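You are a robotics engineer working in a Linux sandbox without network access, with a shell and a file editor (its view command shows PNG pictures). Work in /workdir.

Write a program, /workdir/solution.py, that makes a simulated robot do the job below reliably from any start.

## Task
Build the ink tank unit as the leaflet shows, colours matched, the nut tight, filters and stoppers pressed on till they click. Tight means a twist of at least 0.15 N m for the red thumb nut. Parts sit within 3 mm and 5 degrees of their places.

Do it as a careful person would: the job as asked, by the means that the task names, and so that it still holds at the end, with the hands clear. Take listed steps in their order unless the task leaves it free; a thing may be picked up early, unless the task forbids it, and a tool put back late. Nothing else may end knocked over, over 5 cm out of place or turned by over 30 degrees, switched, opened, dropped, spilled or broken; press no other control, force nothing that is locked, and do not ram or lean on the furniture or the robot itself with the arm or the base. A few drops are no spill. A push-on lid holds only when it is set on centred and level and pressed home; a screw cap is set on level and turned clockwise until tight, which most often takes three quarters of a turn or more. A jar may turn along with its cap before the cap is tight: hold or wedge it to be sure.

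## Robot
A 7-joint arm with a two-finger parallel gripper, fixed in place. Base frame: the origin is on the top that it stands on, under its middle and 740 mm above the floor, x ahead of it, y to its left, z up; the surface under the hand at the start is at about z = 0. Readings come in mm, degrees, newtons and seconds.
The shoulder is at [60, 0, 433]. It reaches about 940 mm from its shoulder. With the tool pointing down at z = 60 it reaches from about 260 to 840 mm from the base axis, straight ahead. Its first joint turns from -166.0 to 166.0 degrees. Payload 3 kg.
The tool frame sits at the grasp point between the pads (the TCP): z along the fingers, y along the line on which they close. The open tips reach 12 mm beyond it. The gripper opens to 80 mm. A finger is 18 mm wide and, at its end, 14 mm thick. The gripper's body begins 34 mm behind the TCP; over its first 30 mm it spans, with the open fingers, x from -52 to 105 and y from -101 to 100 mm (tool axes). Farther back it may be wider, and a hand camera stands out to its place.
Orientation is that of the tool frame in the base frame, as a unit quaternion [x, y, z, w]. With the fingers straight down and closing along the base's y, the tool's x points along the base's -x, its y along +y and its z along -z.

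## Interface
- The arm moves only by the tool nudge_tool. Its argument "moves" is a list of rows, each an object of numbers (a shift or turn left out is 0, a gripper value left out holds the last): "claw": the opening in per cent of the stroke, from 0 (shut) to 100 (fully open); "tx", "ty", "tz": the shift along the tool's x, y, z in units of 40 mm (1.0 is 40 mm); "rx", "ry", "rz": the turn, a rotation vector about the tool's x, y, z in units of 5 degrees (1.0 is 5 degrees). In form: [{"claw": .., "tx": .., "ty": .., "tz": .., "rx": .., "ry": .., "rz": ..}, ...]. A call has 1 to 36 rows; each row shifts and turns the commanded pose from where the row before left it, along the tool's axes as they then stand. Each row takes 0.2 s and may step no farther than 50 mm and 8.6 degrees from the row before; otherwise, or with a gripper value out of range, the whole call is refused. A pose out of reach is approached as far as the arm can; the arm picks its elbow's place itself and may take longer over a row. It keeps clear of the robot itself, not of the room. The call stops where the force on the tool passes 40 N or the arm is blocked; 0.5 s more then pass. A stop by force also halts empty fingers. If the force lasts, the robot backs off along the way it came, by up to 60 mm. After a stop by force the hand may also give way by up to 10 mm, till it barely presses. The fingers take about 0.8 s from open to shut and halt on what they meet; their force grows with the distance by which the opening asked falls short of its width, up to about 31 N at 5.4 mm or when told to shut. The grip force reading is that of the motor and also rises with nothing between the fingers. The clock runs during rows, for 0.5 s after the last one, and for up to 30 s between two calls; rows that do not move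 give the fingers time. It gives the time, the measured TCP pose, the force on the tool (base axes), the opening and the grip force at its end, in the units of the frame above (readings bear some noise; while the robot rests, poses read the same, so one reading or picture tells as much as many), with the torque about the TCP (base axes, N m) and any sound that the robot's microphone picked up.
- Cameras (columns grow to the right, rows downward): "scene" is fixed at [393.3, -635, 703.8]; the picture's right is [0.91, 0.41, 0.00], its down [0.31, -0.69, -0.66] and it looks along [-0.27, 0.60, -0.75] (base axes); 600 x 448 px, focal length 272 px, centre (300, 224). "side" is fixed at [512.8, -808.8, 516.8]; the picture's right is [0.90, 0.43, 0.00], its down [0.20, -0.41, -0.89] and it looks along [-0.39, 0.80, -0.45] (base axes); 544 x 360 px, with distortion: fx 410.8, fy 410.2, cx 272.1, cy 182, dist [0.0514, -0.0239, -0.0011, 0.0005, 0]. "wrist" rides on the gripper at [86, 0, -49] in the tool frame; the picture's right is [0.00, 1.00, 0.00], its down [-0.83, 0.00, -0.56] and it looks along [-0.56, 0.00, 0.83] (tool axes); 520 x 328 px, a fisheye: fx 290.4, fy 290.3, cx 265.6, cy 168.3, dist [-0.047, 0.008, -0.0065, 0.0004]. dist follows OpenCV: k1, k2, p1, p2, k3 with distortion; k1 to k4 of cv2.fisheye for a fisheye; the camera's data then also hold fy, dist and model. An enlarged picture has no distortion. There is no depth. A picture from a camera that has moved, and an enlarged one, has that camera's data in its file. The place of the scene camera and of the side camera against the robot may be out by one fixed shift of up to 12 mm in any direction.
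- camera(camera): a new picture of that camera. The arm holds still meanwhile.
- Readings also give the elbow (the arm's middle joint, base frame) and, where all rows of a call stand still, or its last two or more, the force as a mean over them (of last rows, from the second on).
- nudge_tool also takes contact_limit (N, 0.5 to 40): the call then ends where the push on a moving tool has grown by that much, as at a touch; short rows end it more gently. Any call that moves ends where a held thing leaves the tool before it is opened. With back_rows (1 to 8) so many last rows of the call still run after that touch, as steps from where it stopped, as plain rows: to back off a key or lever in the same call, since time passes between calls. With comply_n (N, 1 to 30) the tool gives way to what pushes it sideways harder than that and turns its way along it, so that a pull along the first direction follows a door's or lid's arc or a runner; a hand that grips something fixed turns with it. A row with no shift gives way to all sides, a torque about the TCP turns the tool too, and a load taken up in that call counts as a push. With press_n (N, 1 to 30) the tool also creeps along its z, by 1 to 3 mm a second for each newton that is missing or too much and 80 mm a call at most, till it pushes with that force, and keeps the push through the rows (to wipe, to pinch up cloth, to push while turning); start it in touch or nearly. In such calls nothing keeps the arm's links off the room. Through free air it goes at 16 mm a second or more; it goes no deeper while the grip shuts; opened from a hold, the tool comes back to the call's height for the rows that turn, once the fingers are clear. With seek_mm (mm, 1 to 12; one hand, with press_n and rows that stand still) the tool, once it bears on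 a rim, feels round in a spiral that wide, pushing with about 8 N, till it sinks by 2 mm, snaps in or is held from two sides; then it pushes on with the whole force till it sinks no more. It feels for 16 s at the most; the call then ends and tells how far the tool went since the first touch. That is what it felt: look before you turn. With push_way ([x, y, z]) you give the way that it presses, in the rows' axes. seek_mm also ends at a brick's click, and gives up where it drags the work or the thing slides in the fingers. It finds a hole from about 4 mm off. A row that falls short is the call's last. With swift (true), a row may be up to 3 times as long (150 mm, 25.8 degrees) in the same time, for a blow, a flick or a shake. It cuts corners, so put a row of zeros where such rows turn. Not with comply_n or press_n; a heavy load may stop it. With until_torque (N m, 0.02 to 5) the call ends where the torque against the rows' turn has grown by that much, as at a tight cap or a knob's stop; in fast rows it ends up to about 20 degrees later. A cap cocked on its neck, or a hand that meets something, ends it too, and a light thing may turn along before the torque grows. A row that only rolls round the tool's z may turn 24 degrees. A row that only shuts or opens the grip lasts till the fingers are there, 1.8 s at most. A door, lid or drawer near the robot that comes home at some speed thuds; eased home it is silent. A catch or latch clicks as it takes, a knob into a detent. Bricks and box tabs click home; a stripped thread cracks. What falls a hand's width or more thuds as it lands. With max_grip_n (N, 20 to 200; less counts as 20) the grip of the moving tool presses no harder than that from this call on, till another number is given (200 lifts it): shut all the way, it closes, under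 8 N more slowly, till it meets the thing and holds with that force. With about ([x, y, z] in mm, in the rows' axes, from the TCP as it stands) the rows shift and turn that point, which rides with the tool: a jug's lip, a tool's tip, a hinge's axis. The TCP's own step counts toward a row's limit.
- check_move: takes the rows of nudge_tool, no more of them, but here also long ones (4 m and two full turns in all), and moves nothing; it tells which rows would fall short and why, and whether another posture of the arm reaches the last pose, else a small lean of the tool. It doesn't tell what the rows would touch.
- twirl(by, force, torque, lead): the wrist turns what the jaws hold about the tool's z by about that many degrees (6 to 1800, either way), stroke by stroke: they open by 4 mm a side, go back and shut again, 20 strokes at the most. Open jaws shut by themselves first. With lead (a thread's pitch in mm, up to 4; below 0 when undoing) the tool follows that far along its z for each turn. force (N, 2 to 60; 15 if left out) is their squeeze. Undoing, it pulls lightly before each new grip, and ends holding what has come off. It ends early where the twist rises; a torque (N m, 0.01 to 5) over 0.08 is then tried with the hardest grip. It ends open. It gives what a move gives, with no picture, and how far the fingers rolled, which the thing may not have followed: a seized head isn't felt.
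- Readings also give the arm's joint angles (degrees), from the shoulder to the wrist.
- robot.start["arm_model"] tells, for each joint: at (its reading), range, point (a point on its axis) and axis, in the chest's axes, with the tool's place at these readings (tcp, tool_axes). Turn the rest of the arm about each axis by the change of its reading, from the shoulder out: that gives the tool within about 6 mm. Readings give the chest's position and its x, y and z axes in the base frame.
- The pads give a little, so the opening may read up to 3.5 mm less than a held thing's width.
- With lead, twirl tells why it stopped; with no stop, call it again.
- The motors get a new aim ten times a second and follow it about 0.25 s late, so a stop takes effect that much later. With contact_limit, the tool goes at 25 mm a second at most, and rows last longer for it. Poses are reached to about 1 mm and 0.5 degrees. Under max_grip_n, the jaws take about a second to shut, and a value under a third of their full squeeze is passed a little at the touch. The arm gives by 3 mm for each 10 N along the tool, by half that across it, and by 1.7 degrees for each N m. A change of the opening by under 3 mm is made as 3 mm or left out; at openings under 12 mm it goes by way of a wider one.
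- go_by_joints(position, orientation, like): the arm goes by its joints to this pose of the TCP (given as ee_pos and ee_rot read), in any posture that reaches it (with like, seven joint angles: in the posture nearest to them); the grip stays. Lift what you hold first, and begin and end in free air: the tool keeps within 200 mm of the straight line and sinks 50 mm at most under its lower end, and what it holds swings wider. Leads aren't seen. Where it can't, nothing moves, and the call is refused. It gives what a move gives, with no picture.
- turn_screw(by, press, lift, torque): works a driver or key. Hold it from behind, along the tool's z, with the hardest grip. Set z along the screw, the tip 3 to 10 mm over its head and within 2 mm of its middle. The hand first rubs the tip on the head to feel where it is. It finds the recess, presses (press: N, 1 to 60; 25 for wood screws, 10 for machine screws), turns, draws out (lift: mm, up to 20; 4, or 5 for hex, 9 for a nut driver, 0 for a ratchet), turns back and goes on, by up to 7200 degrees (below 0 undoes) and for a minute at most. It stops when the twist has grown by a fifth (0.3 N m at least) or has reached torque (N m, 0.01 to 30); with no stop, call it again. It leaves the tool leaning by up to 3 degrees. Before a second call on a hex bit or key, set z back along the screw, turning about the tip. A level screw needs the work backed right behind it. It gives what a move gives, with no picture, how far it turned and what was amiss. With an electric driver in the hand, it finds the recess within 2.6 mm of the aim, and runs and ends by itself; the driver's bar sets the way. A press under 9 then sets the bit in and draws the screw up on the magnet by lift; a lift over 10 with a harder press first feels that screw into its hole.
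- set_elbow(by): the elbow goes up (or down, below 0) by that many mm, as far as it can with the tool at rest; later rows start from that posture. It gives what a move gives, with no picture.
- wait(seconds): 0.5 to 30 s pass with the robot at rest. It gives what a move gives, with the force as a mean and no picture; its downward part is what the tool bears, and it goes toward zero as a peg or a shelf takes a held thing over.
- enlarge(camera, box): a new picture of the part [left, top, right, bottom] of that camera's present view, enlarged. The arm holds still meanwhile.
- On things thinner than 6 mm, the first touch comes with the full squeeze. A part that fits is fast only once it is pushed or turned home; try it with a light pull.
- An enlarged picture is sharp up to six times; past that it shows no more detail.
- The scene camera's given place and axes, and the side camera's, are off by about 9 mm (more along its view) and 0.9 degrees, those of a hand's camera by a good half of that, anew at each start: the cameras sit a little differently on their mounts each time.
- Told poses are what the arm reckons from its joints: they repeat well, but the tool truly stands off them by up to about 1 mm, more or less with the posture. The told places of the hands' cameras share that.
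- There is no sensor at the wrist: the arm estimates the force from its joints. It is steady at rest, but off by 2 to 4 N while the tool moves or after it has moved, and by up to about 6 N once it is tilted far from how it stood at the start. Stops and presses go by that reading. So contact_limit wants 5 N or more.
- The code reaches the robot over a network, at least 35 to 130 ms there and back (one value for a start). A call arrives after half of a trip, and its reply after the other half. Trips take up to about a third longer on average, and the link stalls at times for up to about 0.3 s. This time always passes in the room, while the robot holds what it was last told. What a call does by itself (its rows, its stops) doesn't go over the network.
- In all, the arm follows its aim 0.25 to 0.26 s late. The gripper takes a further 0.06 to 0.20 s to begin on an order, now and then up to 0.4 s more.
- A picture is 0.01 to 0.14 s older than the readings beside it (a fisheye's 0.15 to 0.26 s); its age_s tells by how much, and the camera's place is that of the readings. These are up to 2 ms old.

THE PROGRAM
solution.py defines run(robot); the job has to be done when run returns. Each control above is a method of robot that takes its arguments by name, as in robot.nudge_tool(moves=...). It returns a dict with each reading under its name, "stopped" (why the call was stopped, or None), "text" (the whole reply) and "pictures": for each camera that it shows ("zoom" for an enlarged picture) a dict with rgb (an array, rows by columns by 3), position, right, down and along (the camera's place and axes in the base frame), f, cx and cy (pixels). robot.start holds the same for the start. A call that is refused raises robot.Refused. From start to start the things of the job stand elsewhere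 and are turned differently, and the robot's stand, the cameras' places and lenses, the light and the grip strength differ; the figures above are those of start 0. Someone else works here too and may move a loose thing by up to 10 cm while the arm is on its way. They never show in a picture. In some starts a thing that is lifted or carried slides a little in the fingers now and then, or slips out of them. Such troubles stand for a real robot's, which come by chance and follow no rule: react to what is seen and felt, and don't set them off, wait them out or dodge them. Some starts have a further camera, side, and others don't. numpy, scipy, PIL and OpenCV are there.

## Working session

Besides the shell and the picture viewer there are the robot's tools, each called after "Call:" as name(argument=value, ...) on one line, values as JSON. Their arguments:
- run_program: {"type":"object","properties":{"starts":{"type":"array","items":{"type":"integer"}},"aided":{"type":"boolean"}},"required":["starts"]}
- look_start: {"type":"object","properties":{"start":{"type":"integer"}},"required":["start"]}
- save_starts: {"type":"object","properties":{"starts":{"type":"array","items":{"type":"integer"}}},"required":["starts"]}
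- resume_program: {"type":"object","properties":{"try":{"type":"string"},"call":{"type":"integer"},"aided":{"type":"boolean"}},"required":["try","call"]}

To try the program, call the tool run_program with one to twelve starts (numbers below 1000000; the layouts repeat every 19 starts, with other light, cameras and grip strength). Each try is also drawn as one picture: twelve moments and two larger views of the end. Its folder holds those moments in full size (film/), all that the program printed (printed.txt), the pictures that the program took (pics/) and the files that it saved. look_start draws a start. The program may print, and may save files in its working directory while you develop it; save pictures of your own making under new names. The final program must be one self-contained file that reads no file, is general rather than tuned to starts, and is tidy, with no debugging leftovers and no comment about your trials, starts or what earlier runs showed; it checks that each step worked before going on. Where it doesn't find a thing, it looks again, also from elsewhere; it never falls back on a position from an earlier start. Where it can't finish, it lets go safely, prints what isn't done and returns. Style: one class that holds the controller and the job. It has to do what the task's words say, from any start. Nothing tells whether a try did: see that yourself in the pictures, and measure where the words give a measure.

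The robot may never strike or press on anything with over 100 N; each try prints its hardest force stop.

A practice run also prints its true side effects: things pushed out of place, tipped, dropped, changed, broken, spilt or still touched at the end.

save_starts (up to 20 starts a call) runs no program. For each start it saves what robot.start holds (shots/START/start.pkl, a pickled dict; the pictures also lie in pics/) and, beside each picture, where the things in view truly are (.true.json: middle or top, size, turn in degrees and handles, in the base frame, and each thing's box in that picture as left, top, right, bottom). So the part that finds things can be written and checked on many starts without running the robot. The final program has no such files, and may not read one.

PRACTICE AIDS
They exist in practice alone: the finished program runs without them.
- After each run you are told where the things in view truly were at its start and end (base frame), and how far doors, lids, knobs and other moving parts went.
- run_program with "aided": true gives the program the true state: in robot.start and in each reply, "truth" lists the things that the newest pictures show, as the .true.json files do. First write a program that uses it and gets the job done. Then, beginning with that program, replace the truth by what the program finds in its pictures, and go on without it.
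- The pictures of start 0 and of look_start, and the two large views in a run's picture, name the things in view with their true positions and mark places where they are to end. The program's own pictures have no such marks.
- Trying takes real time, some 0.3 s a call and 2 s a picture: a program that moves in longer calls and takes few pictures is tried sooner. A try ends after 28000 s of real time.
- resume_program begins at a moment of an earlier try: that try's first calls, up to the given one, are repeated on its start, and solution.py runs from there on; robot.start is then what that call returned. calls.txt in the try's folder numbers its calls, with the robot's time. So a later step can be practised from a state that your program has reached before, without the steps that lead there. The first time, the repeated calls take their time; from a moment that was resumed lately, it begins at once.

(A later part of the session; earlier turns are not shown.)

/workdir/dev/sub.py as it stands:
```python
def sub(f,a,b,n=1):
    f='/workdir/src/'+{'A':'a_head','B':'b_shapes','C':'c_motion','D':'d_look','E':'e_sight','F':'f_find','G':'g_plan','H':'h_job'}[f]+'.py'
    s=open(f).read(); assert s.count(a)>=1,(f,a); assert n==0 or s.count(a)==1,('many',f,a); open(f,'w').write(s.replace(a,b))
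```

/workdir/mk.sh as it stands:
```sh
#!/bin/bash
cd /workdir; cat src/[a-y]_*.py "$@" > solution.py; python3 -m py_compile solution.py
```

```bash
cd /workdir; grep -E "^==|!!|take[0-9]|laid|  height|twirl|SLIDE|25.0\}|NO |examine holder" runs/035_start2/log.txt | cut -c1-190
```

```text
== cyan tank call 1 t 214 cpu 0
  sight0 examine holder ['0.26/-4.3', '0.17/-6.8', '0.15/-7.7'] [222.3  39.1  15.2] axis [-0.  0.  1.] err [53.3 -2.9 -0.3] 4.6s
  sight2 examine holder ['0.76/10.3', '0.39/-0.3', '0.34/-1.8'] [168.1  41.5  15. ] axis [-0.  0.  1.] err [-0.9 -0.5 -0.5] 5.1s
  fit3 examine holder share 0.75 ev 10.2 moved [-0.1  0.1 -0. ] [-0. -0. -0.] err [-0.9 -0.4 -0.2]
  laid
  SLIDE
   #34 nudge_tool {'contact_limit': 25.0} [250.7 102.6  36.4] F [-5.8 -0.7  1.6] gap 4.9   
  sight7 examine holder ['0.84/14.1', '0.49/2.9', '0.49/2.6'] [233.7  48.9  15.1] axis [ 0. -0.  1.] err [-0.3 -0.1 -0.4] 4.0s
  fit8 examine holder share 0.84 ev 14.0 moved [ 0.  -0.1 -0. ] [0. 0. 0.] err [-0.3 -0.2 -0.2]
  SLIDE
   #59 nudge_tool {'contact_limit': 25.0} [285.   -5.4  36.1] F [-3.8 -1.2 -0.4] gap 4.9   
  sight12 examine holder ['0.86/15.0', '0.48/2.4', '0.43/1.1'] [271.3  49.9  14.5] axis [ 0. -0.  1.] err [-0.6 -0.2 -1. ] 4.0s
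  fit13 examine holder share 0.81 ev 13.2 moved [ 0.1 -0.3 -0. ] [-0.  0. -0.] err [-0.7 -0.5 -0.2]
  take23 cost 4.0 w 50 tool z [-0.12, -0.73, -0.67] at [300.9 278.2  74.5] part in hand [-49.   -0.   47.5] 0.3s
!! Trouble with the cyan tank: the cyan tank can't be set in as it is held.
  laid
== magenta tank call 100 t 383 cpu 32
  take32 cost 3.7 w 50 tool z [0.03, -0.24, -0.97] at [404.5 139.5  74.5] part in hand [-17.2  -0.   72.2] 0.2s
  height -0.15948703037095413
== yellow tank call 130 t 428 cpu 37
  take62 cost 7.7 w 50 tool z [0.0, 0.24, -0.97] at [194.3 238.3  80.5] part in hand [-17.2  -0.   72.2] 0.2s
  height 0.006363336892661664
== black tank call 170 t 481 cpu 41
  take82 cost 3.1 w 50 tool z [-0.18, 0.16, -0.97] at [416.  236.9  75.5] part in hand [16.  -0.  67.3] 0.2s
  height -0.27177626646382436
== cyan tank call 207 t 536 cpu 46
  take101 cost 4.2 w 50 tool z [0.13, -0.73, -0.67] at [306.5 253.9  74.5] part in hand [-49.   -0.   47.5] 0.3s
!! Trouble with the cyan tank: the cyan tank can't be set in as it is held.
  laid
== cyan tank call 232 t 577 cpu 49
  take107 cost 3.8 w 50 tool z [-0.34, -0.6, -0.72] at [310.1 253.8  74.7] part in hand [-45.8   0.   50.8] 0.2s
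  height -0.22602781370721203
== clamp bar call 260 t 619 cpu 54
  take135 cost 2.5 w 13 tool z [-0.0, 0.0, -1.0] at [286.  358.3  22.8] part in hand [0.  0.  4.3] 0.1s
  height 0.08434721556993452
== thumb nut call 290 t 664 cpu 57
  take154 cost 2.4 w 25 tool z [0.0, -0.0, -1.0] at [ 362.  -298.6   20.9] part in hand [-0.  -0.  14.6] 0.1s
   #320 twirl {'by': 300} [271.3  50.3 120. ] F [ 1.2 -0.3 -0.4] gap 38.0 [ -16.   16.    8.  165. -115.    3.  -40.] strokes: 3 
   #321 twirl {'by': 300} [271.6  50.4 119. ] F [ 1.8 -0.9 -0.7] gap 37.4 [ -39.   18.   27.  167. -110.    9.   72.] strokes: 3 
   #322 twirl {'by': 300} [271.7  50.4 118.3] F [ 2.8  1.4 -1. ] gap 37.4 [ -27.   17.   17.  166. -110.    6.   15.] strokes: 3 
   #323 twirl {'by': 300} [271.7  50.3 118.6] F [ 2.9  0.7 -1.2] gap 37.4 [ -14.   17.    6.  165. -114.    3.  -39.] strokes: 4 
   #324 twirl {'by': 300} [271.8  50.3 118.8] F [ 1.8  1.2 -1.8] gap 37.4 [ -34.   17.   22.  167. -106.    8.   70.] strokes: 3 
   #325 twirl {'by': 300} [271.3  50.9 118.2] F [ 1.7  0.1 -1.6] gap 36.2 [ -23.   17.   14.  166. -109.    5.   15.] strokes: 3 
   #326 twirl {'by': 300} [270.8  49.9 117.5] F [ 2.2  0.7 -1.4] gap 36.2 [ -14.   17.    5.  166. -110.    3.  -42.] strokes: 4 
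   #327 twirl {'by': 300} [271.6  50.1 116.8] F [ 1.5  0.8 -2.2] gap 36.2 [ -31.   18.   20.  167. -106.    8.   70.] strokes: 3 
   #328 twirl {'by': 300} [271.7  50.4 117.3] F [ 0.7  1.  -0.7] gap 36.4 [ -21.   16.   12.  167. -106.    5.   16.] strokes: 4 | stopped: the twist at the wrist rose to the torque asked fo
  height 0.15945207173534293
== cyan filter call 334 t 930 cpu 60
  take173 cost 6.0 w 17 tool z [-0.44, -0.43, -0.79] at [ 365.9 -238.5   22. ] part in hand [ 9.8 -0.  16.7] 0.4s
== magenta filter call 366 t 978 cpu 61
  take183 cost 6.6 w 17 tool z [0.32, 0.61, -0.72] at [ 278.3 -239.1   21.8] part in hand [11.1  0.  20.5] 0.4s
== yellow filter call 397 t 1030 cpu 64
  take193 None 0.2s
  take194 cost 4.5 w 17 tool z [-0.0, -0.0, -1.0] at [358.8  16.   13.1] part in hand [14.   0.   4.3] 1.8s
  laid
== yellow filter call 422 t 1073 cpu 68
  take200 cost 4.8 w 17 tool z [-0.58, 0.21, -0.79] at [ 360.1 -148.3   22. ] part in hand [ 8.2  0.  15.5] 0.3s
== black filter call 450 t 1118 cpu 70
  take210 cost 5.8 w 17 tool z [0.27, 0.56, -0.79] at [ 414.7 -236.8   22. ] part in hand [ 9.8  0.  16.7] 0.4s
== cyan stopper call 482 t 1165 cpu 72
  take220 None 0.2s
  take221 cost 6.8 w 20 tool z [0.0, -0.0, -1.0] at [ 213.8 -400.8   13.1] part in hand [ 4.  -9.8  4.8] 1.4s
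  laid
== cyan stopper call 504 t 1198 cpu 75
  take227 cost 6.0 w 16 tool z [-0.65, 0.24, -0.72] at [ 365.2 -272.    21.8] part in hand [10.1  0.  20.2] 0.4s
!! Trouble with the cyan stopper: the cyan stopper can't be set in as it is held.
  laid
== magenta stopper call 527 t 1234 cpu 77
  take233 None 0.2s
  take234 cost 9.8 w 20 tool z [-0.21, 0.71, -0.67] at [  23.  -167.2   15.7] part in hand [-1.2  9.8  9.7] 1.5s
  laid
== magenta stopper call 558 t 1287 cpu 81
  take240 None 0.5s
  take241 cost 6.8 w 16 tool z [-0.53, 0.45, -0.72] at [ 320.  -313.1   21.8] part in hand [ 5.8 -0.  16. ] 1.8s
  laid
== yellow stopper call 579 t 1322 cpu 84
  take247 None 0.3s
  take248 cost 10.5 w 16 tool z [0.44, -0.03, -0.9] at [ 224.5 -323.8   21.7] part in hand [-9.7 -0.  13. ] 1.3s
  laid
== yellow stopper call 604 t 1361 cpu 88
  take254 None 0.5s
  take255 cost 6.3 w 16 tool z [-0.06, -0.43, -0.9] at [ 356.1 -175.9   21.7] part in hand [-9.7  0.  13. ] 1.9s
  laid
== black stopper call 628 t 1402 cpu 91
  take261 None 0.2s
  take262 cost 10.1 w 16 tool z [-0.6, 0.11, -0.79] at [ 173.4 -170.3   22. ] part in hand [-13.4  -0.   -0.7] 1.9s
  laid
== black stopper call 659 t 1453 cpu 96
  take268 cost 7.4 w 16 tool z [-0.57, -0.24, -0.79] at [ 323.5 -227.4   22. ] part in hand [11.9 -0.  19. ] 0.3s
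!! Trouble with the black stopper: the black stopper can't be set in as it is held.
  laid
== cyan stopper call 683 t 1493 cpu 98
  take274 cost 4.1 w 16 tool z [-0.38, 0.27, -0.88] at [ 362.1 -270.4   28.2] part in hand [-8.9 -0.  20.1] 1.4s
== magenta stopper call 709 t 1529 cpu 101
  take293 cost 3.4 w 16 tool z [0.0, -0.0, -1.0] at [ 318.3 -312.8   28.6] part in hand [ 0.   0.  22.3] 1.4s
== yellow stopper call 742 t 1581 cpu 105
  take303 None 0.4s
  take304 cost 3.4 w 16 tool z [0.0, -0.0, -1.0] at [ 348.1 -177.9   19.1] part in hand [-13.   -0.    4.8] 2.6s
  laid
== yellow stopper call 767 t 1626 cpu 110
  take310 None 0.7s
  take311 cost 5.4 w 16 tool z [-0.13, 0.73, -0.67] at [ 398.7 -230.3   21.7] part in hand [ 4.9 -0.  16.4] 2.0s
  laid
== black stopper call 788 t 1661 cpu 114
  take317 cost 6.7 w 16 tool z [0.37, 0.65, -0.67] at [ 309.4 -241.    21.7] part in hand [ 8.9  0.  20.9] 0.4s
== yellow stopper call 817 t 1705 cpu 116
  take327 cost 3.4 w 16 tool z [0.0, 0.0, -1.0] at [ 399.9 -227.5   28.6] part in hand [ 0.  -0.  22.3] 1.6s
!! The ink tank unit is built.
```

```bash
cd /workdir; cat > /tmp/p.py <<'E'
import sys; sys.path.insert(0,'/workdir/dev')
from sub import sub
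sub('G','lean < (48 if kind == "tank" else 25)','lean < (47 if kind == "tank" else 25)')
sub('G','lean < (3 if kind == "nut" else 54)','lean < (3 if kind == "nut" else 55)')
E
python3 /tmp/p.py; ./mk.sh dev/log.py; rm -rf /workdir/dev/src_036; cp -r src dev/src_036
```

```text
(no output)
```

Call:
run_program(starts=[7,9,10,14,17,18], aided=true)

```text
start 7: the program ran to its end; ended at 1360 s after 757 calls; force stops 0; side effects: none; picture: runs/036_start7/film.png
truly, at the start (base frame, mm): ink tank holder middle [266.0, 50.0, 53.0], turned -90.0 degrees; cyan ink tank middle [269.0, 240.0, 48.0], turned -90.0 degrees; magenta ink tank middle [352.0, 257.0, 48.0], turned -92.0 degrees; yellow ink tank middle [229.0, 300.0, 48.0], turned 81.0 degrees; black ink tank middle [370.0, 45.0, 42.0], turned -82.0 degrees; clamp bar middle [286.0, 360.0, 19.0], turned 0.0 degrees; cyan stopper middle [169.0, -410.0, 8.0], turned -129.0 degrees; cyan air filter middle [327.0, -331.0, 15.0], turned 68.0 degrees; magenta stopper middle [229.0, -412.0, 8.0], turned -33.0 degrees; magenta air filter middle [361.0, -211.0, 15.0], turned 105.0 degrees; yellow stopper middle [79.0, -207.0, 8.0], turned 63.0 degrees; yellow air filter middle [401.0, -9.0, 9.0], turned 161.0 degrees; black stopper middle [248.0, -357.0, 14.0], turned -79.0 degrees; black air filter middle [413.0, -263.0, 15.0], turned -81.0 degrees; red thumb nut middle [306.0, -403.0, 8.0], turned 155.0 degrees; ink fittings tray middle [306.0, -240.0, 8.0], turned -90.0 degrees
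truly, at the end (base frame, mm): ink tank holder middle [266.0, 51.0, 53.0], turned -90.0 degrees; cyan ink tank middle [266.0, 129.0, 51.0], turned -90.0 degrees; magenta ink tank middle [266.0, 82.0, 51.0], turned -90.0 degrees; yellow ink tank middle [266.0, 19.0, 51.0], turned -90.0 degrees; black ink tank middle [267.0, -28.0, 51.0], turned -90.0 degrees; clamp bar middle [266.0, 51.0, 90.0], turned 90.0 degrees; cyan stopper middle [250.0, 129.0, 96.0], turned 152.0 degrees; cyan air filter middle [282.0, 129.0, 97.0], turned -8.0 degrees; magenta stopper middle [250.0, 82.0, 96.0], turned 140.0 degrees; magenta air filter middle [282.0, 82.0, 97.0], turned 20.0 degrees; yellow stopper middle [250.0, 19.0, 96.0], turned 132.0 degrees; yellow air filter middle [282.0, 19.0, 97.0], turned -24.0 degrees; black stopper middle [251.0, -28.0, 96.0], turned 146.0 degrees; black air filter middle [283.0, -27.0, 97.0], turned -13.0 degrees; red thumb nut middle [266.0, 51.0, 102.0], turned 94.0 degrees; ink unit leaflet middle [586.0, 50.0, 133.0], turned -90.0 degrees
Trouble with the cyan stopper: something was in the way of the fingers at the cyan stopper.
Trouble with the cyan stopper: the held thing left the tool.
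Trouble with the black stopper: the held thing left the tool.
The ink tank unit is built.

start 9: the program ran to its end; ended at 1557 s after 936 calls; force stops 0; side effects: none; picture: runs/036_start9/film.png
truly, at the start (base frame, mm): ink tank holder middle [450.0, 266.0, 53.0], turned 0.0 degrees; cyan ink tank middle [196.0, 207.0, 48.0], turned -76.0 degrees; magenta ink tank middle [487.0, 429.0, 42.0], turned -54.0 degrees; yellow ink tank middle [260.0, 195.0, 48.0], turned 0.0 degrees; black ink tank middle [376.0, 380.0, 42.0], turned -68.0 degrees; clamp bar middle [140.0, 286.0, 19.0], turned 90.0 degrees; cyan stopper middle [690.0, 86.0, 8.0], turned 171.0 degrees; cyan air filter middle [676.0, 273.0, 15.0], turned -145.0 degrees; magenta stopper middle [687.0, 13.0, 8.0], turned 72.0 degrees; magenta air filter middle [711.0, 399.0, 15.0], turned 100.0 degrees; yellow stopper middle [825.0, 132.0, 8.0], turned -149.0 degrees; yellow air filter middle [631.0, 355.0, 15.0], turned 91.0 degrees; black stopper middle [735.0, 178.0, 14.0], turned 152.0 degrees; black air filter middle [786.0, 390.0, 15.0], turned 12.0 degrees; red thumb nut middle [778.0, 311.0, 14.0], turned -5.0 degrees
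truly, at the end (base frame, mm): ink tank holder middle [450.0, 266.0, 53.0], turned 0.0 degrees; cyan ink tank middle [208.0, 133.0, 27.0], turned 90.0 degrees; magenta ink tank middle [487.0, 429.0, 42.0], turned -54.0 degrees; yellow ink tank middle [261.0, 195.0, 48.0], turned -1.0 degrees; black ink tank middle [376.0, 380.0, 42.0], turned -68.0 degrees; clamp bar middle [140.0, 286.0, 19.0], turned 90.0 degrees; cyan stopper middle [690.0, 86.0, 8.0], turned 171.0 degrees; cyan air filter middle [676.0, 273.0, 15.0], turned -145.0 degrees; magenta stopper middle [687.0, 13.0, 8.0], turned 72.0 degrees; magenta air filter middle [711.0, 399.0, 15.0], turned 100.0 degrees; yellow stopper middle [825.0, 132.0, 8.0], turned -149.0 degrees; yellow air filter middle [631.0, 355.0, 15.0], turned 91.0 degrees; black stopper middle [735.0, 178.0, 14.0], turned 152.0 degrees; black air filter middle [786.0, 390.0, 15.0], turned 12.0 degrees; red thumb nut middle [778.0, 311.0, 14.0], turned -5.0 degrees
Trouble with the cyan tank: the held thing left the tool.
Trouble with the cyan tank: I don't find the cyan tank.
Trouble with the cyan tank: I don't find the cyan tank.
Trouble with the cyan tank: I don't find the cyan tank.
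Trouble with the cyan tank: I don't find the cyan tank.
Trouble with the cyan tank: I don't find the cyan tank.
Trouble with the cyan tank: I don't find the cyan tank.
Trouble with the cyan tank: I don't find the cyan tank.
Trouble with the cyan tank: I don't find the cyan tank.
Not done: cyan tank, magenta tank, yellow tank, black tank, thumb nut, cyan filter, magenta filter, yellow filter, black filter, cyan stopper, magenta stopper, yellow stopper, black stopper, clamp bar.

start 10: the program ran to its end; ended at 1550 s after 830 calls; force stops 0; side effects: none; picture: runs/036_start10/film.png
truly, at the start (base frame, mm): ink tank holder middle [266.0, 250.0, 53.0], turned -90.0 degrees; cyan ink tank middle [269.0, 440.0, 48.0], turned -90.0 degrees; magenta ink tank middle [387.0, 238.0, 42.0], turned 72.0 degrees; yellow ink tank middle [195.0, 440.0, 48.0], turned -90.0 degrees; black ink tank middle [343.0, 440.0, 48.0], turned -90.0 degrees; clamp bar middle [286.0, 560.0, 19.0], turned 0.0 degrees; cyan stopper middle [226.0, -132.0, 14.0], turned 170.0 degrees; cyan air filter middle [306.0, -191.0, 15.0], turned -128.0 degrees; magenta stopper middle [234.0, -3.0, 14.0], turned -145.0 degrees; magenta air filter middle [317.0, -152.0, 14.0], turned 71.0 degrees; yellow stopper middle [169.0, 11.0, 14.0], turned -57.0 degrees; yellow air filter middle [388.0, 310.0, 9.0], turned -95.0 degrees; black stopper middle [229.0, -196.0, 15.0], turned 91.0 degrees; black air filter middle [264.0, -134.0, 15.0], turned 92.0 degrees; red thumb nut middle [338.0, -51.0, 14.0], turned -118.0 degrees; ink unit leaflet middle [586.0, 250.0, 133.0], turned -90.0 degrees
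truly, at the end (base frame, mm): ink tank holder middle [266.0, 249.0, 53.0], turned -90.0 degrees; cyan ink tank middle [266.0, 327.0, 51.0], turned -90.0 degrees; magenta ink tank middle [266.0, 281.0, 51.0], turned -90.0 degrees; yellow ink tank middle [266.0, 217.0, 51.0], turned -89.0 degrees; black ink tank middle [266.0, 171.0, 51.0], turned -90.0 degrees; clamp bar middle [265.0, 248.0, 90.0], turned -91.0 degrees; cyan stopper middle [250.0, 327.0, 96.0], turned 81.0 degrees; cyan air filter middle [282.0, 327.0, 97.0], turned 33.0 degrees; magenta stopper middle [250.0, 281.0, 96.0], turned 140.0 degrees; magenta air filter middle [282.0, 281.0, 97.0], turned 23.0 degrees; yellow stopper middle [171.0, 11.0, 14.0], turned -56.0 degrees; yellow air filter middle [282.0, 217.0, 97.0], turned 3.0 degrees; black stopper middle [250.0, 171.0, 96.0], turned -12.0 degrees; black air filter middle [282.0, 171.0, 97.0], turned 10.0 degrees; red thumb nut middle [266.0, 249.0, 102.0], turned -45.0 degrees; ink fittings tray middle [306.0, -65.0, 8.0], turned -92.0 degrees
Trouble with the cyan filter: something was in the way of the fingers at the cyan filter.
Trouble with the magenta filter: I can't make out how the magenta filter lies in the fingers.
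Trouble with the black filter: the fingers didn't get a good hold of the black filter.
Trouble with the yellow stopper: I find no way to take the yellow stopper.
Trouble with the yellow stopper: I find no way to take the yellow stopper.
Trouble with the yellow stopper: I find no way to take the yellow stopper.
Trouble with the yellow stopper: I find no way to take the yellow stopper.
Trouble with the yellow stopper: I find no way to take the yellow stopper.
Trouble with the yellow stopper: I find no way to take the yellow stopper.
Trouble with the yellow stopper: I find no way to take the yellow stopper.
Trouble with the yellow stopper: I find no way to take the yellow stopper.
Not done: yellow stopper.

start 14: the program ran to its end; ended at 1873 s after 1066 calls; force stops 0; side effects: none; picture: runs/036_start14/film.png
truly, at the start (base frame, mm): ink tank holder middle [436.0, -59.0, 53.0], turned -45.0 degrees; cyan ink tank middle [303.0, 77.0, 48.0], turned -45.0 degrees; magenta ink tank middle [515.0, 28.0, 42.0], turned -167.0 degrees; yellow ink tank middle [260.0, 117.0, 48.0], turned -56.0 degrees; black ink tank middle [459.0, 76.0, 42.0], turned -140.0 degrees; clamp bar middle [230.0, 174.0, 19.0], turned 45.0 degrees; cyan stopper middle [451.0, -338.0, 8.0], turned 145.0 degrees; cyan air filter middle [706.0, -264.0, 15.0], turned -146.0 degrees; magenta stopper middle [669.0, -387.0, 14.0], turned 68.0 degrees; magenta air filter middle [786.0, -267.0, 14.0], turned 155.0 degrees; yellow stopper middle [702.0, -407.0, 14.0], turned 61.0 degrees; yellow air filter middle [613.0, 10.0, 9.0], turned -168.0 degrees; black stopper middle [565.0, -452.0, 8.0], turned 160.0 degrees; black air filter middle [768.0, -306.0, 14.0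], turned 136.0 degrees; red thumb nut middle [666.0, -246.0, 14.0], turned -179.0 degrees; ink unit leaflet middle [662.0, 167.0, 133.0], turned -45.0 degrees
truly, at the end (base frame, mm): ink tank holder middle [436.0, -59.0, 53.0], turned -45.0 degrees; cyan ink tank middle [381.0, -4.0, 52.0], turned -45.0 degrees; magenta ink tank middle [413.0, -37.0, 52.0], turned -45.0 degrees; yellow ink tank middle [459.0, -82.0, 52.0], turned -45.0 degrees; black ink tank middle [491.0, -114.0, 52.0], turned -45.0 degrees; clamp bar middle [435.0, -60.0, 90.0], turned -45.0 degrees; cyan stopper middle [451.0, -338.0, 8.0], turned 145.0 degrees; cyan air filter middle [706.0, -264.0, 15.0], turned -146.0 degrees; magenta stopper middle [669.0, -387.0, 14.0], turned 68.0 degrees; magenta air filter middle [786.0, -267.0, 14.0], turned 155.0 degrees; yellow stopper middle [702.0, -407.0, 14.0], turned 61.0 degrees; yellow air filter middle [613.0, 10.0, 9.0], turned -168.0 degrees; black stopper middle [565.0, -452.0, 8.0], turned 160.0 degrees; black air filter middle [768.0, -306.0, 14.0], turned 136.0 degrees; red thumb nut middle [666.0, -246.0, 14.0], turned -179.0 degrees
Trouble with the clamp bar: the clamp bar doesn't sit fast yet.
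Trouble with the clamp bar: I find no way to take the clamp bar.
Trouble with the clamp bar: I don't find the clamp bar.
Trouble with the clamp bar: I find no way to take the clamp bar.
Trouble with the clamp bar: I don't find the clamp bar.
Trouble with the clamp bar: I find no way to take the clamp bar.
Trouble with the clamp bar: the clamp bar is no longer where it was.
Trouble with the clamp bar: the clamp bar is no longer where it was.
Not done: thumb nut, cyan filter, magenta filter, yellow filter, black filter, cyan stopper, magenta stopper, yellow stopper, black stopper, clamp bar.

start 17: the program ran to its end; ended at 1931 s after 1122 calls; force stops 0; side effects: none; picture: runs/036_start17/film.png
truly, at the start (base frame, mm): ink tank holder middle [266.0, 50.0, 53.0], turned -90.0 degrees; cyan ink tank middle [228.0, 305.0, 48.0], turned 41.0 degrees; magenta ink tank middle [387.0, 271.0, 48.0], turned -118.0 degrees; yellow ink tank middle [195.0, 240.0, 48.0], turned -90.0 degrees; black ink tank middle [368.0, 123.0, 42.0], turned 39.0 degrees; clamp bar middle [286.0, 360.0, 19.0], turned 0.0 degrees; cyan stopper middle [141.0, -377.0, 8.0], turned 16.0 degrees; cyan air filter middle [370.0, -179.0, 15.0], turned 141.0 degrees; magenta stopper middle [56.0, -165.0, 8.0], turned -23.0 degrees; magenta air filter middle [351.0, -352.0, 15.0], turned 172.0 degrees; yellow stopper middle [52.0, -265.0, 8.0], turned -144.0 degrees; yellow air filter middle [402.0, -4.0, 9.0], turned 169.0 degrees; black stopper middle [241.0, -334.0, 14.0], turned -76.0 degrees; black air filter middle [316.0, -360.0, 15.0], turned -21.0 degrees; red thumb nut middle [408.0, -222.0, 14.0], turned -65.0 degrees; ink fittings tray middle [306.0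, -240.0, 8.0], turned -78.0 degrees
truly, at the end (base frame, mm): ink tank holder middle [266.0, 50.0, 53.0], turned -90.0 degrees; cyan ink tank middle [266.0, 128.0, 51.0], turned -90.0 degrees; magenta ink tank middle [266.0, 82.0, 51.0], turned -89.0 degrees; yellow ink tank middle [266.0, 18.0, 51.0], turned -90.0 degrees; black ink tank middle [266.0, -27.0, 52.0], turned -90.0 degrees; clamp bar middle [265.0, 51.0, 90.0], turned 90.0 degrees; cyan stopper middle [250.0, 128.0, 96.0], turned -3.0 degrees; cyan air filter middle [282.0, 128.0, 98.0], turned 12.0 degrees; magenta stopper middle [250.0, 82.0, 96.0], turned 155.0 degrees; magenta air filter middle [282.0, 82.0, 98.0], turned -170.0 degrees; yellow stopper middle [250.0, 18.0, 96.0], turned -84.0 degrees; yellow air filter middle [282.0, 18.0, 98.0], turned 1.0 degrees; black stopper middle [250.0, -27.0, 96.0], turned -50.0 degrees; black air filter middle [282.0, -27.0, 98.0], turned -1.0 degrees; red thumb nut middle [266.0, 50.0, 102.0], turned -141.0 degrees; ink unit leaflet middle [586.0, 50.0, 133.0], turned -90.0 degrees
Trouble with the black tank: the held thing left the tool.
Trouble with the black tank: the black tank is no longer where it was.
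Trouble with the magenta filter: the held thing left the tool.
Trouble with the magenta filter: I can't make out how the magenta filter lies in the fingers.
Trouble with the cyan stopper: the cyan stopper doesn't stay put in the fingers.
Trouble with the cyan stopper: I can't make out how the cyan stopper lies in the fingers.
Trouble with the magenta stopper: I find no clear way for the arm.
Trouble with the yellow stopper: the held thing left the tool.
Trouble with the black stopper: the held thing left the tool.
Trouble with the black stopper: the held thing left the tool.
Trouble with the yellow stopper: the held thing left the tool.
The ink tank unit is built.

start 18: the program ran to its end; ended at 1575 s after 883 calls; force stops 0; side effects: none; picture: runs/036_start18/film.png
truly, at the start (base frame, mm): ink tank holder middle [400.0, 266.0, 53.0], turned 0.0 degrees; cyan ink tank middle [210.0, 269.0, 48.0], turned 0.0 degrees; magenta ink tank middle [438.0, 354.0, 42.0], turned -9.0 degrees; yellow ink tank middle [210.0, 195.0, 48.0], turned 0.0 degrees; black ink tank middle [340.0, 443.0, 42.0], turned 0.0 degrees; clamp bar middle [90.0, 286.0, 19.0], turned 90.0 degrees; cyan stopper middle [694.0, 170.0, 14.0], turned -17.0 degrees; cyan air filter middle [727.0, 338.0, 15.0], turned 72.0 degrees; magenta stopper middle [732.0, 169.0, 14.0], turned 73.0 degrees; magenta air filter middle [784.0, 340.0, 15.0], turned -166.0 degrees; yellow stopper middle [722.0, 231.0, 14.0], turned 113.0 degrees; yellow air filter middle [588.0, 378.0, 15.0], turned 7.0 degrees; black stopper middle [667.0, 93.0, 8.0], turned 37.0 degrees; black air filter middle [668.0, 356.0, 15.0], turned 104.0 degrees; red thumb nut middle [648.0, 311.0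, 14.0], turned -61.0 degrees; ink unit leaflet middle [400.0, 586.0, 133.0], turned 0.0 degrees
truly, at the end (base frame, mm): ink tank holder middle [400.0, 262.0, 53.0], turned -2.0 degrees; cyan ink tank middle [322.0, 265.0, 51.0], turned -2.0 degrees; magenta ink tank middle [367.0, 264.0, 51.0], turned -2.0 degrees; yellow ink tank middle [431.0, 262.0, 51.0], turned -2.0 degrees; black ink tank middle [478.0, 260.0, 51.0], turned -2.0 degrees; clamp bar middle [399.0, 262.0, 90.0], turned 178.0 degrees; cyan stopper middle [321.0, 249.0, 96.0], turned 32.0 degrees; cyan air filter middle [322.0, 281.0, 97.0], turned 72.0 degrees; magenta stopper middle [367.0, 248.0, 96.0], turned -157.0 degrees; magenta air filter middle [368.0, 280.0, 97.0], turned 109.0 degrees; yellow stopper middle [431.0, 246.0, 96.0], turned 69.0 degrees; yellow air filter middle [432.0, 278.0, 97.0], turned 64.0 degrees; black stopper middle [477.0, 244.0, 96.0], turned 90.0 degrees; black air filter middle [478.0, 276.0, 97.0], turned 89.0 degrees; red thumb nut middle [400.0, 262.0, 102.0], turned -42.0 degrees; ink tank tray middle [111.0, 306.0, 7.0], turned 0.0 degrees
Trouble with the cyan stopper: the fingers didn't get a good hold of the cyan stopper.
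Trouble with the cyan stopper: the fingers didn't get a good hold of the cyan stopper.
Trouble with the magenta stopper: the fingers didn't get a good hold of the magenta stopper.
Trouble with the magenta stopper: the fingers didn't get a good hold of the magenta stopper.
Trouble with the yellow stopper: the yellow stopper can't be set in as it is held.
Trouble with the yellow stopper: the yellow stopper can't be set in as it is held.
Trouble with the cyan stopper: the fingers didn't get a good hold of the cyan stopper.
Trouble with the cyan stopper: the fingers didn't get a good hold of the cyan stopper.
Trouble with the magenta stopper: the fingers didn't get a good hold of the magenta stopper.
Trouble with the cyan stopper: the cyan stopper can't be set in as it is held.
The ink tank unit is built.
```

```bash
cd /workdir && ls && ls src dev runs | head -150 && wc -l src/*.py && cat mk.sh
```

```text
__pycache__
dev
mk.sh
pics
runs
shots
solution.py
src
start0
truth.py
dev:
base.py
c1.py
c2.py
cal.pkl
cal2.pkl
e1.py
e2.py
e3.py
e4.py
e5.py
e6.py
e7.py
e8.py
e9.py
fit0.py
g.sh
l1.py
log.py
m1.py
m2.py
m3.py
m4.py
m5.py
m6.py
m7.py
mkx.py
mont.py
mv.py
off.py
p1.py
par.pkl
par2.pkl
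rp.py
s10.py
src_036
src_old
sub.py
things20.pkl
things21.pkl
things22.pkl
things23.pkl
things25.pkl
things26.pkl
things27.pkl
things28.pkl
things29.pkl
thingst0.pkl
thingst5.pkl
v0.py
v1.py
v2.py
v3.py
v4.py
v5.py
v6.py
v7.py
v8.py
x0.py
x1.py

runs:
002_start4
004_start4
005_start4
006_start4
007_start4
008_start4
009_start4
010_start4
011_start4
012_start4
013_start4
014_start0
014_start5
015_start20
015_start21
015_start22
015_start23
015_start25
015_start26
015_start27
015_start28
015_start29
016_start23
016_start27
017_start4
018_start0
018_start1
018_start2
018_start3
019_start0
020_start0
021_start0
022_start0
023_start3
024_start0
024_start2
024_start3
024_start5
025_start2
026_start2
027_start2
028_start0
028_start2
028_start5
028_start6
029_start2
030_start2
031_start2
032_start2
033_start2
034_start2
035_start2
036_start10
036_start14
036_start17
036_start18
036_start7
036_start9

src:
a_head.py
b_shapes.py
c_motion.py
d_look.py
e_sight.py
f_find.py
g_plan.py
h_job.py
  193 src/a_head.py
  220 src/b_shapes.py
  296 src/c_motion.py
   48 src/d_look.py
  228 src/e_sight.py
  169 src/f_find.py
  208 src/g_plan.py
  346 src/h_job.py
 1708 total
#!/bin/bash
cd /workdir; cat src/[a-y]_*.py "$@" > solution.py; python3 -m py_compile solution.py
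```

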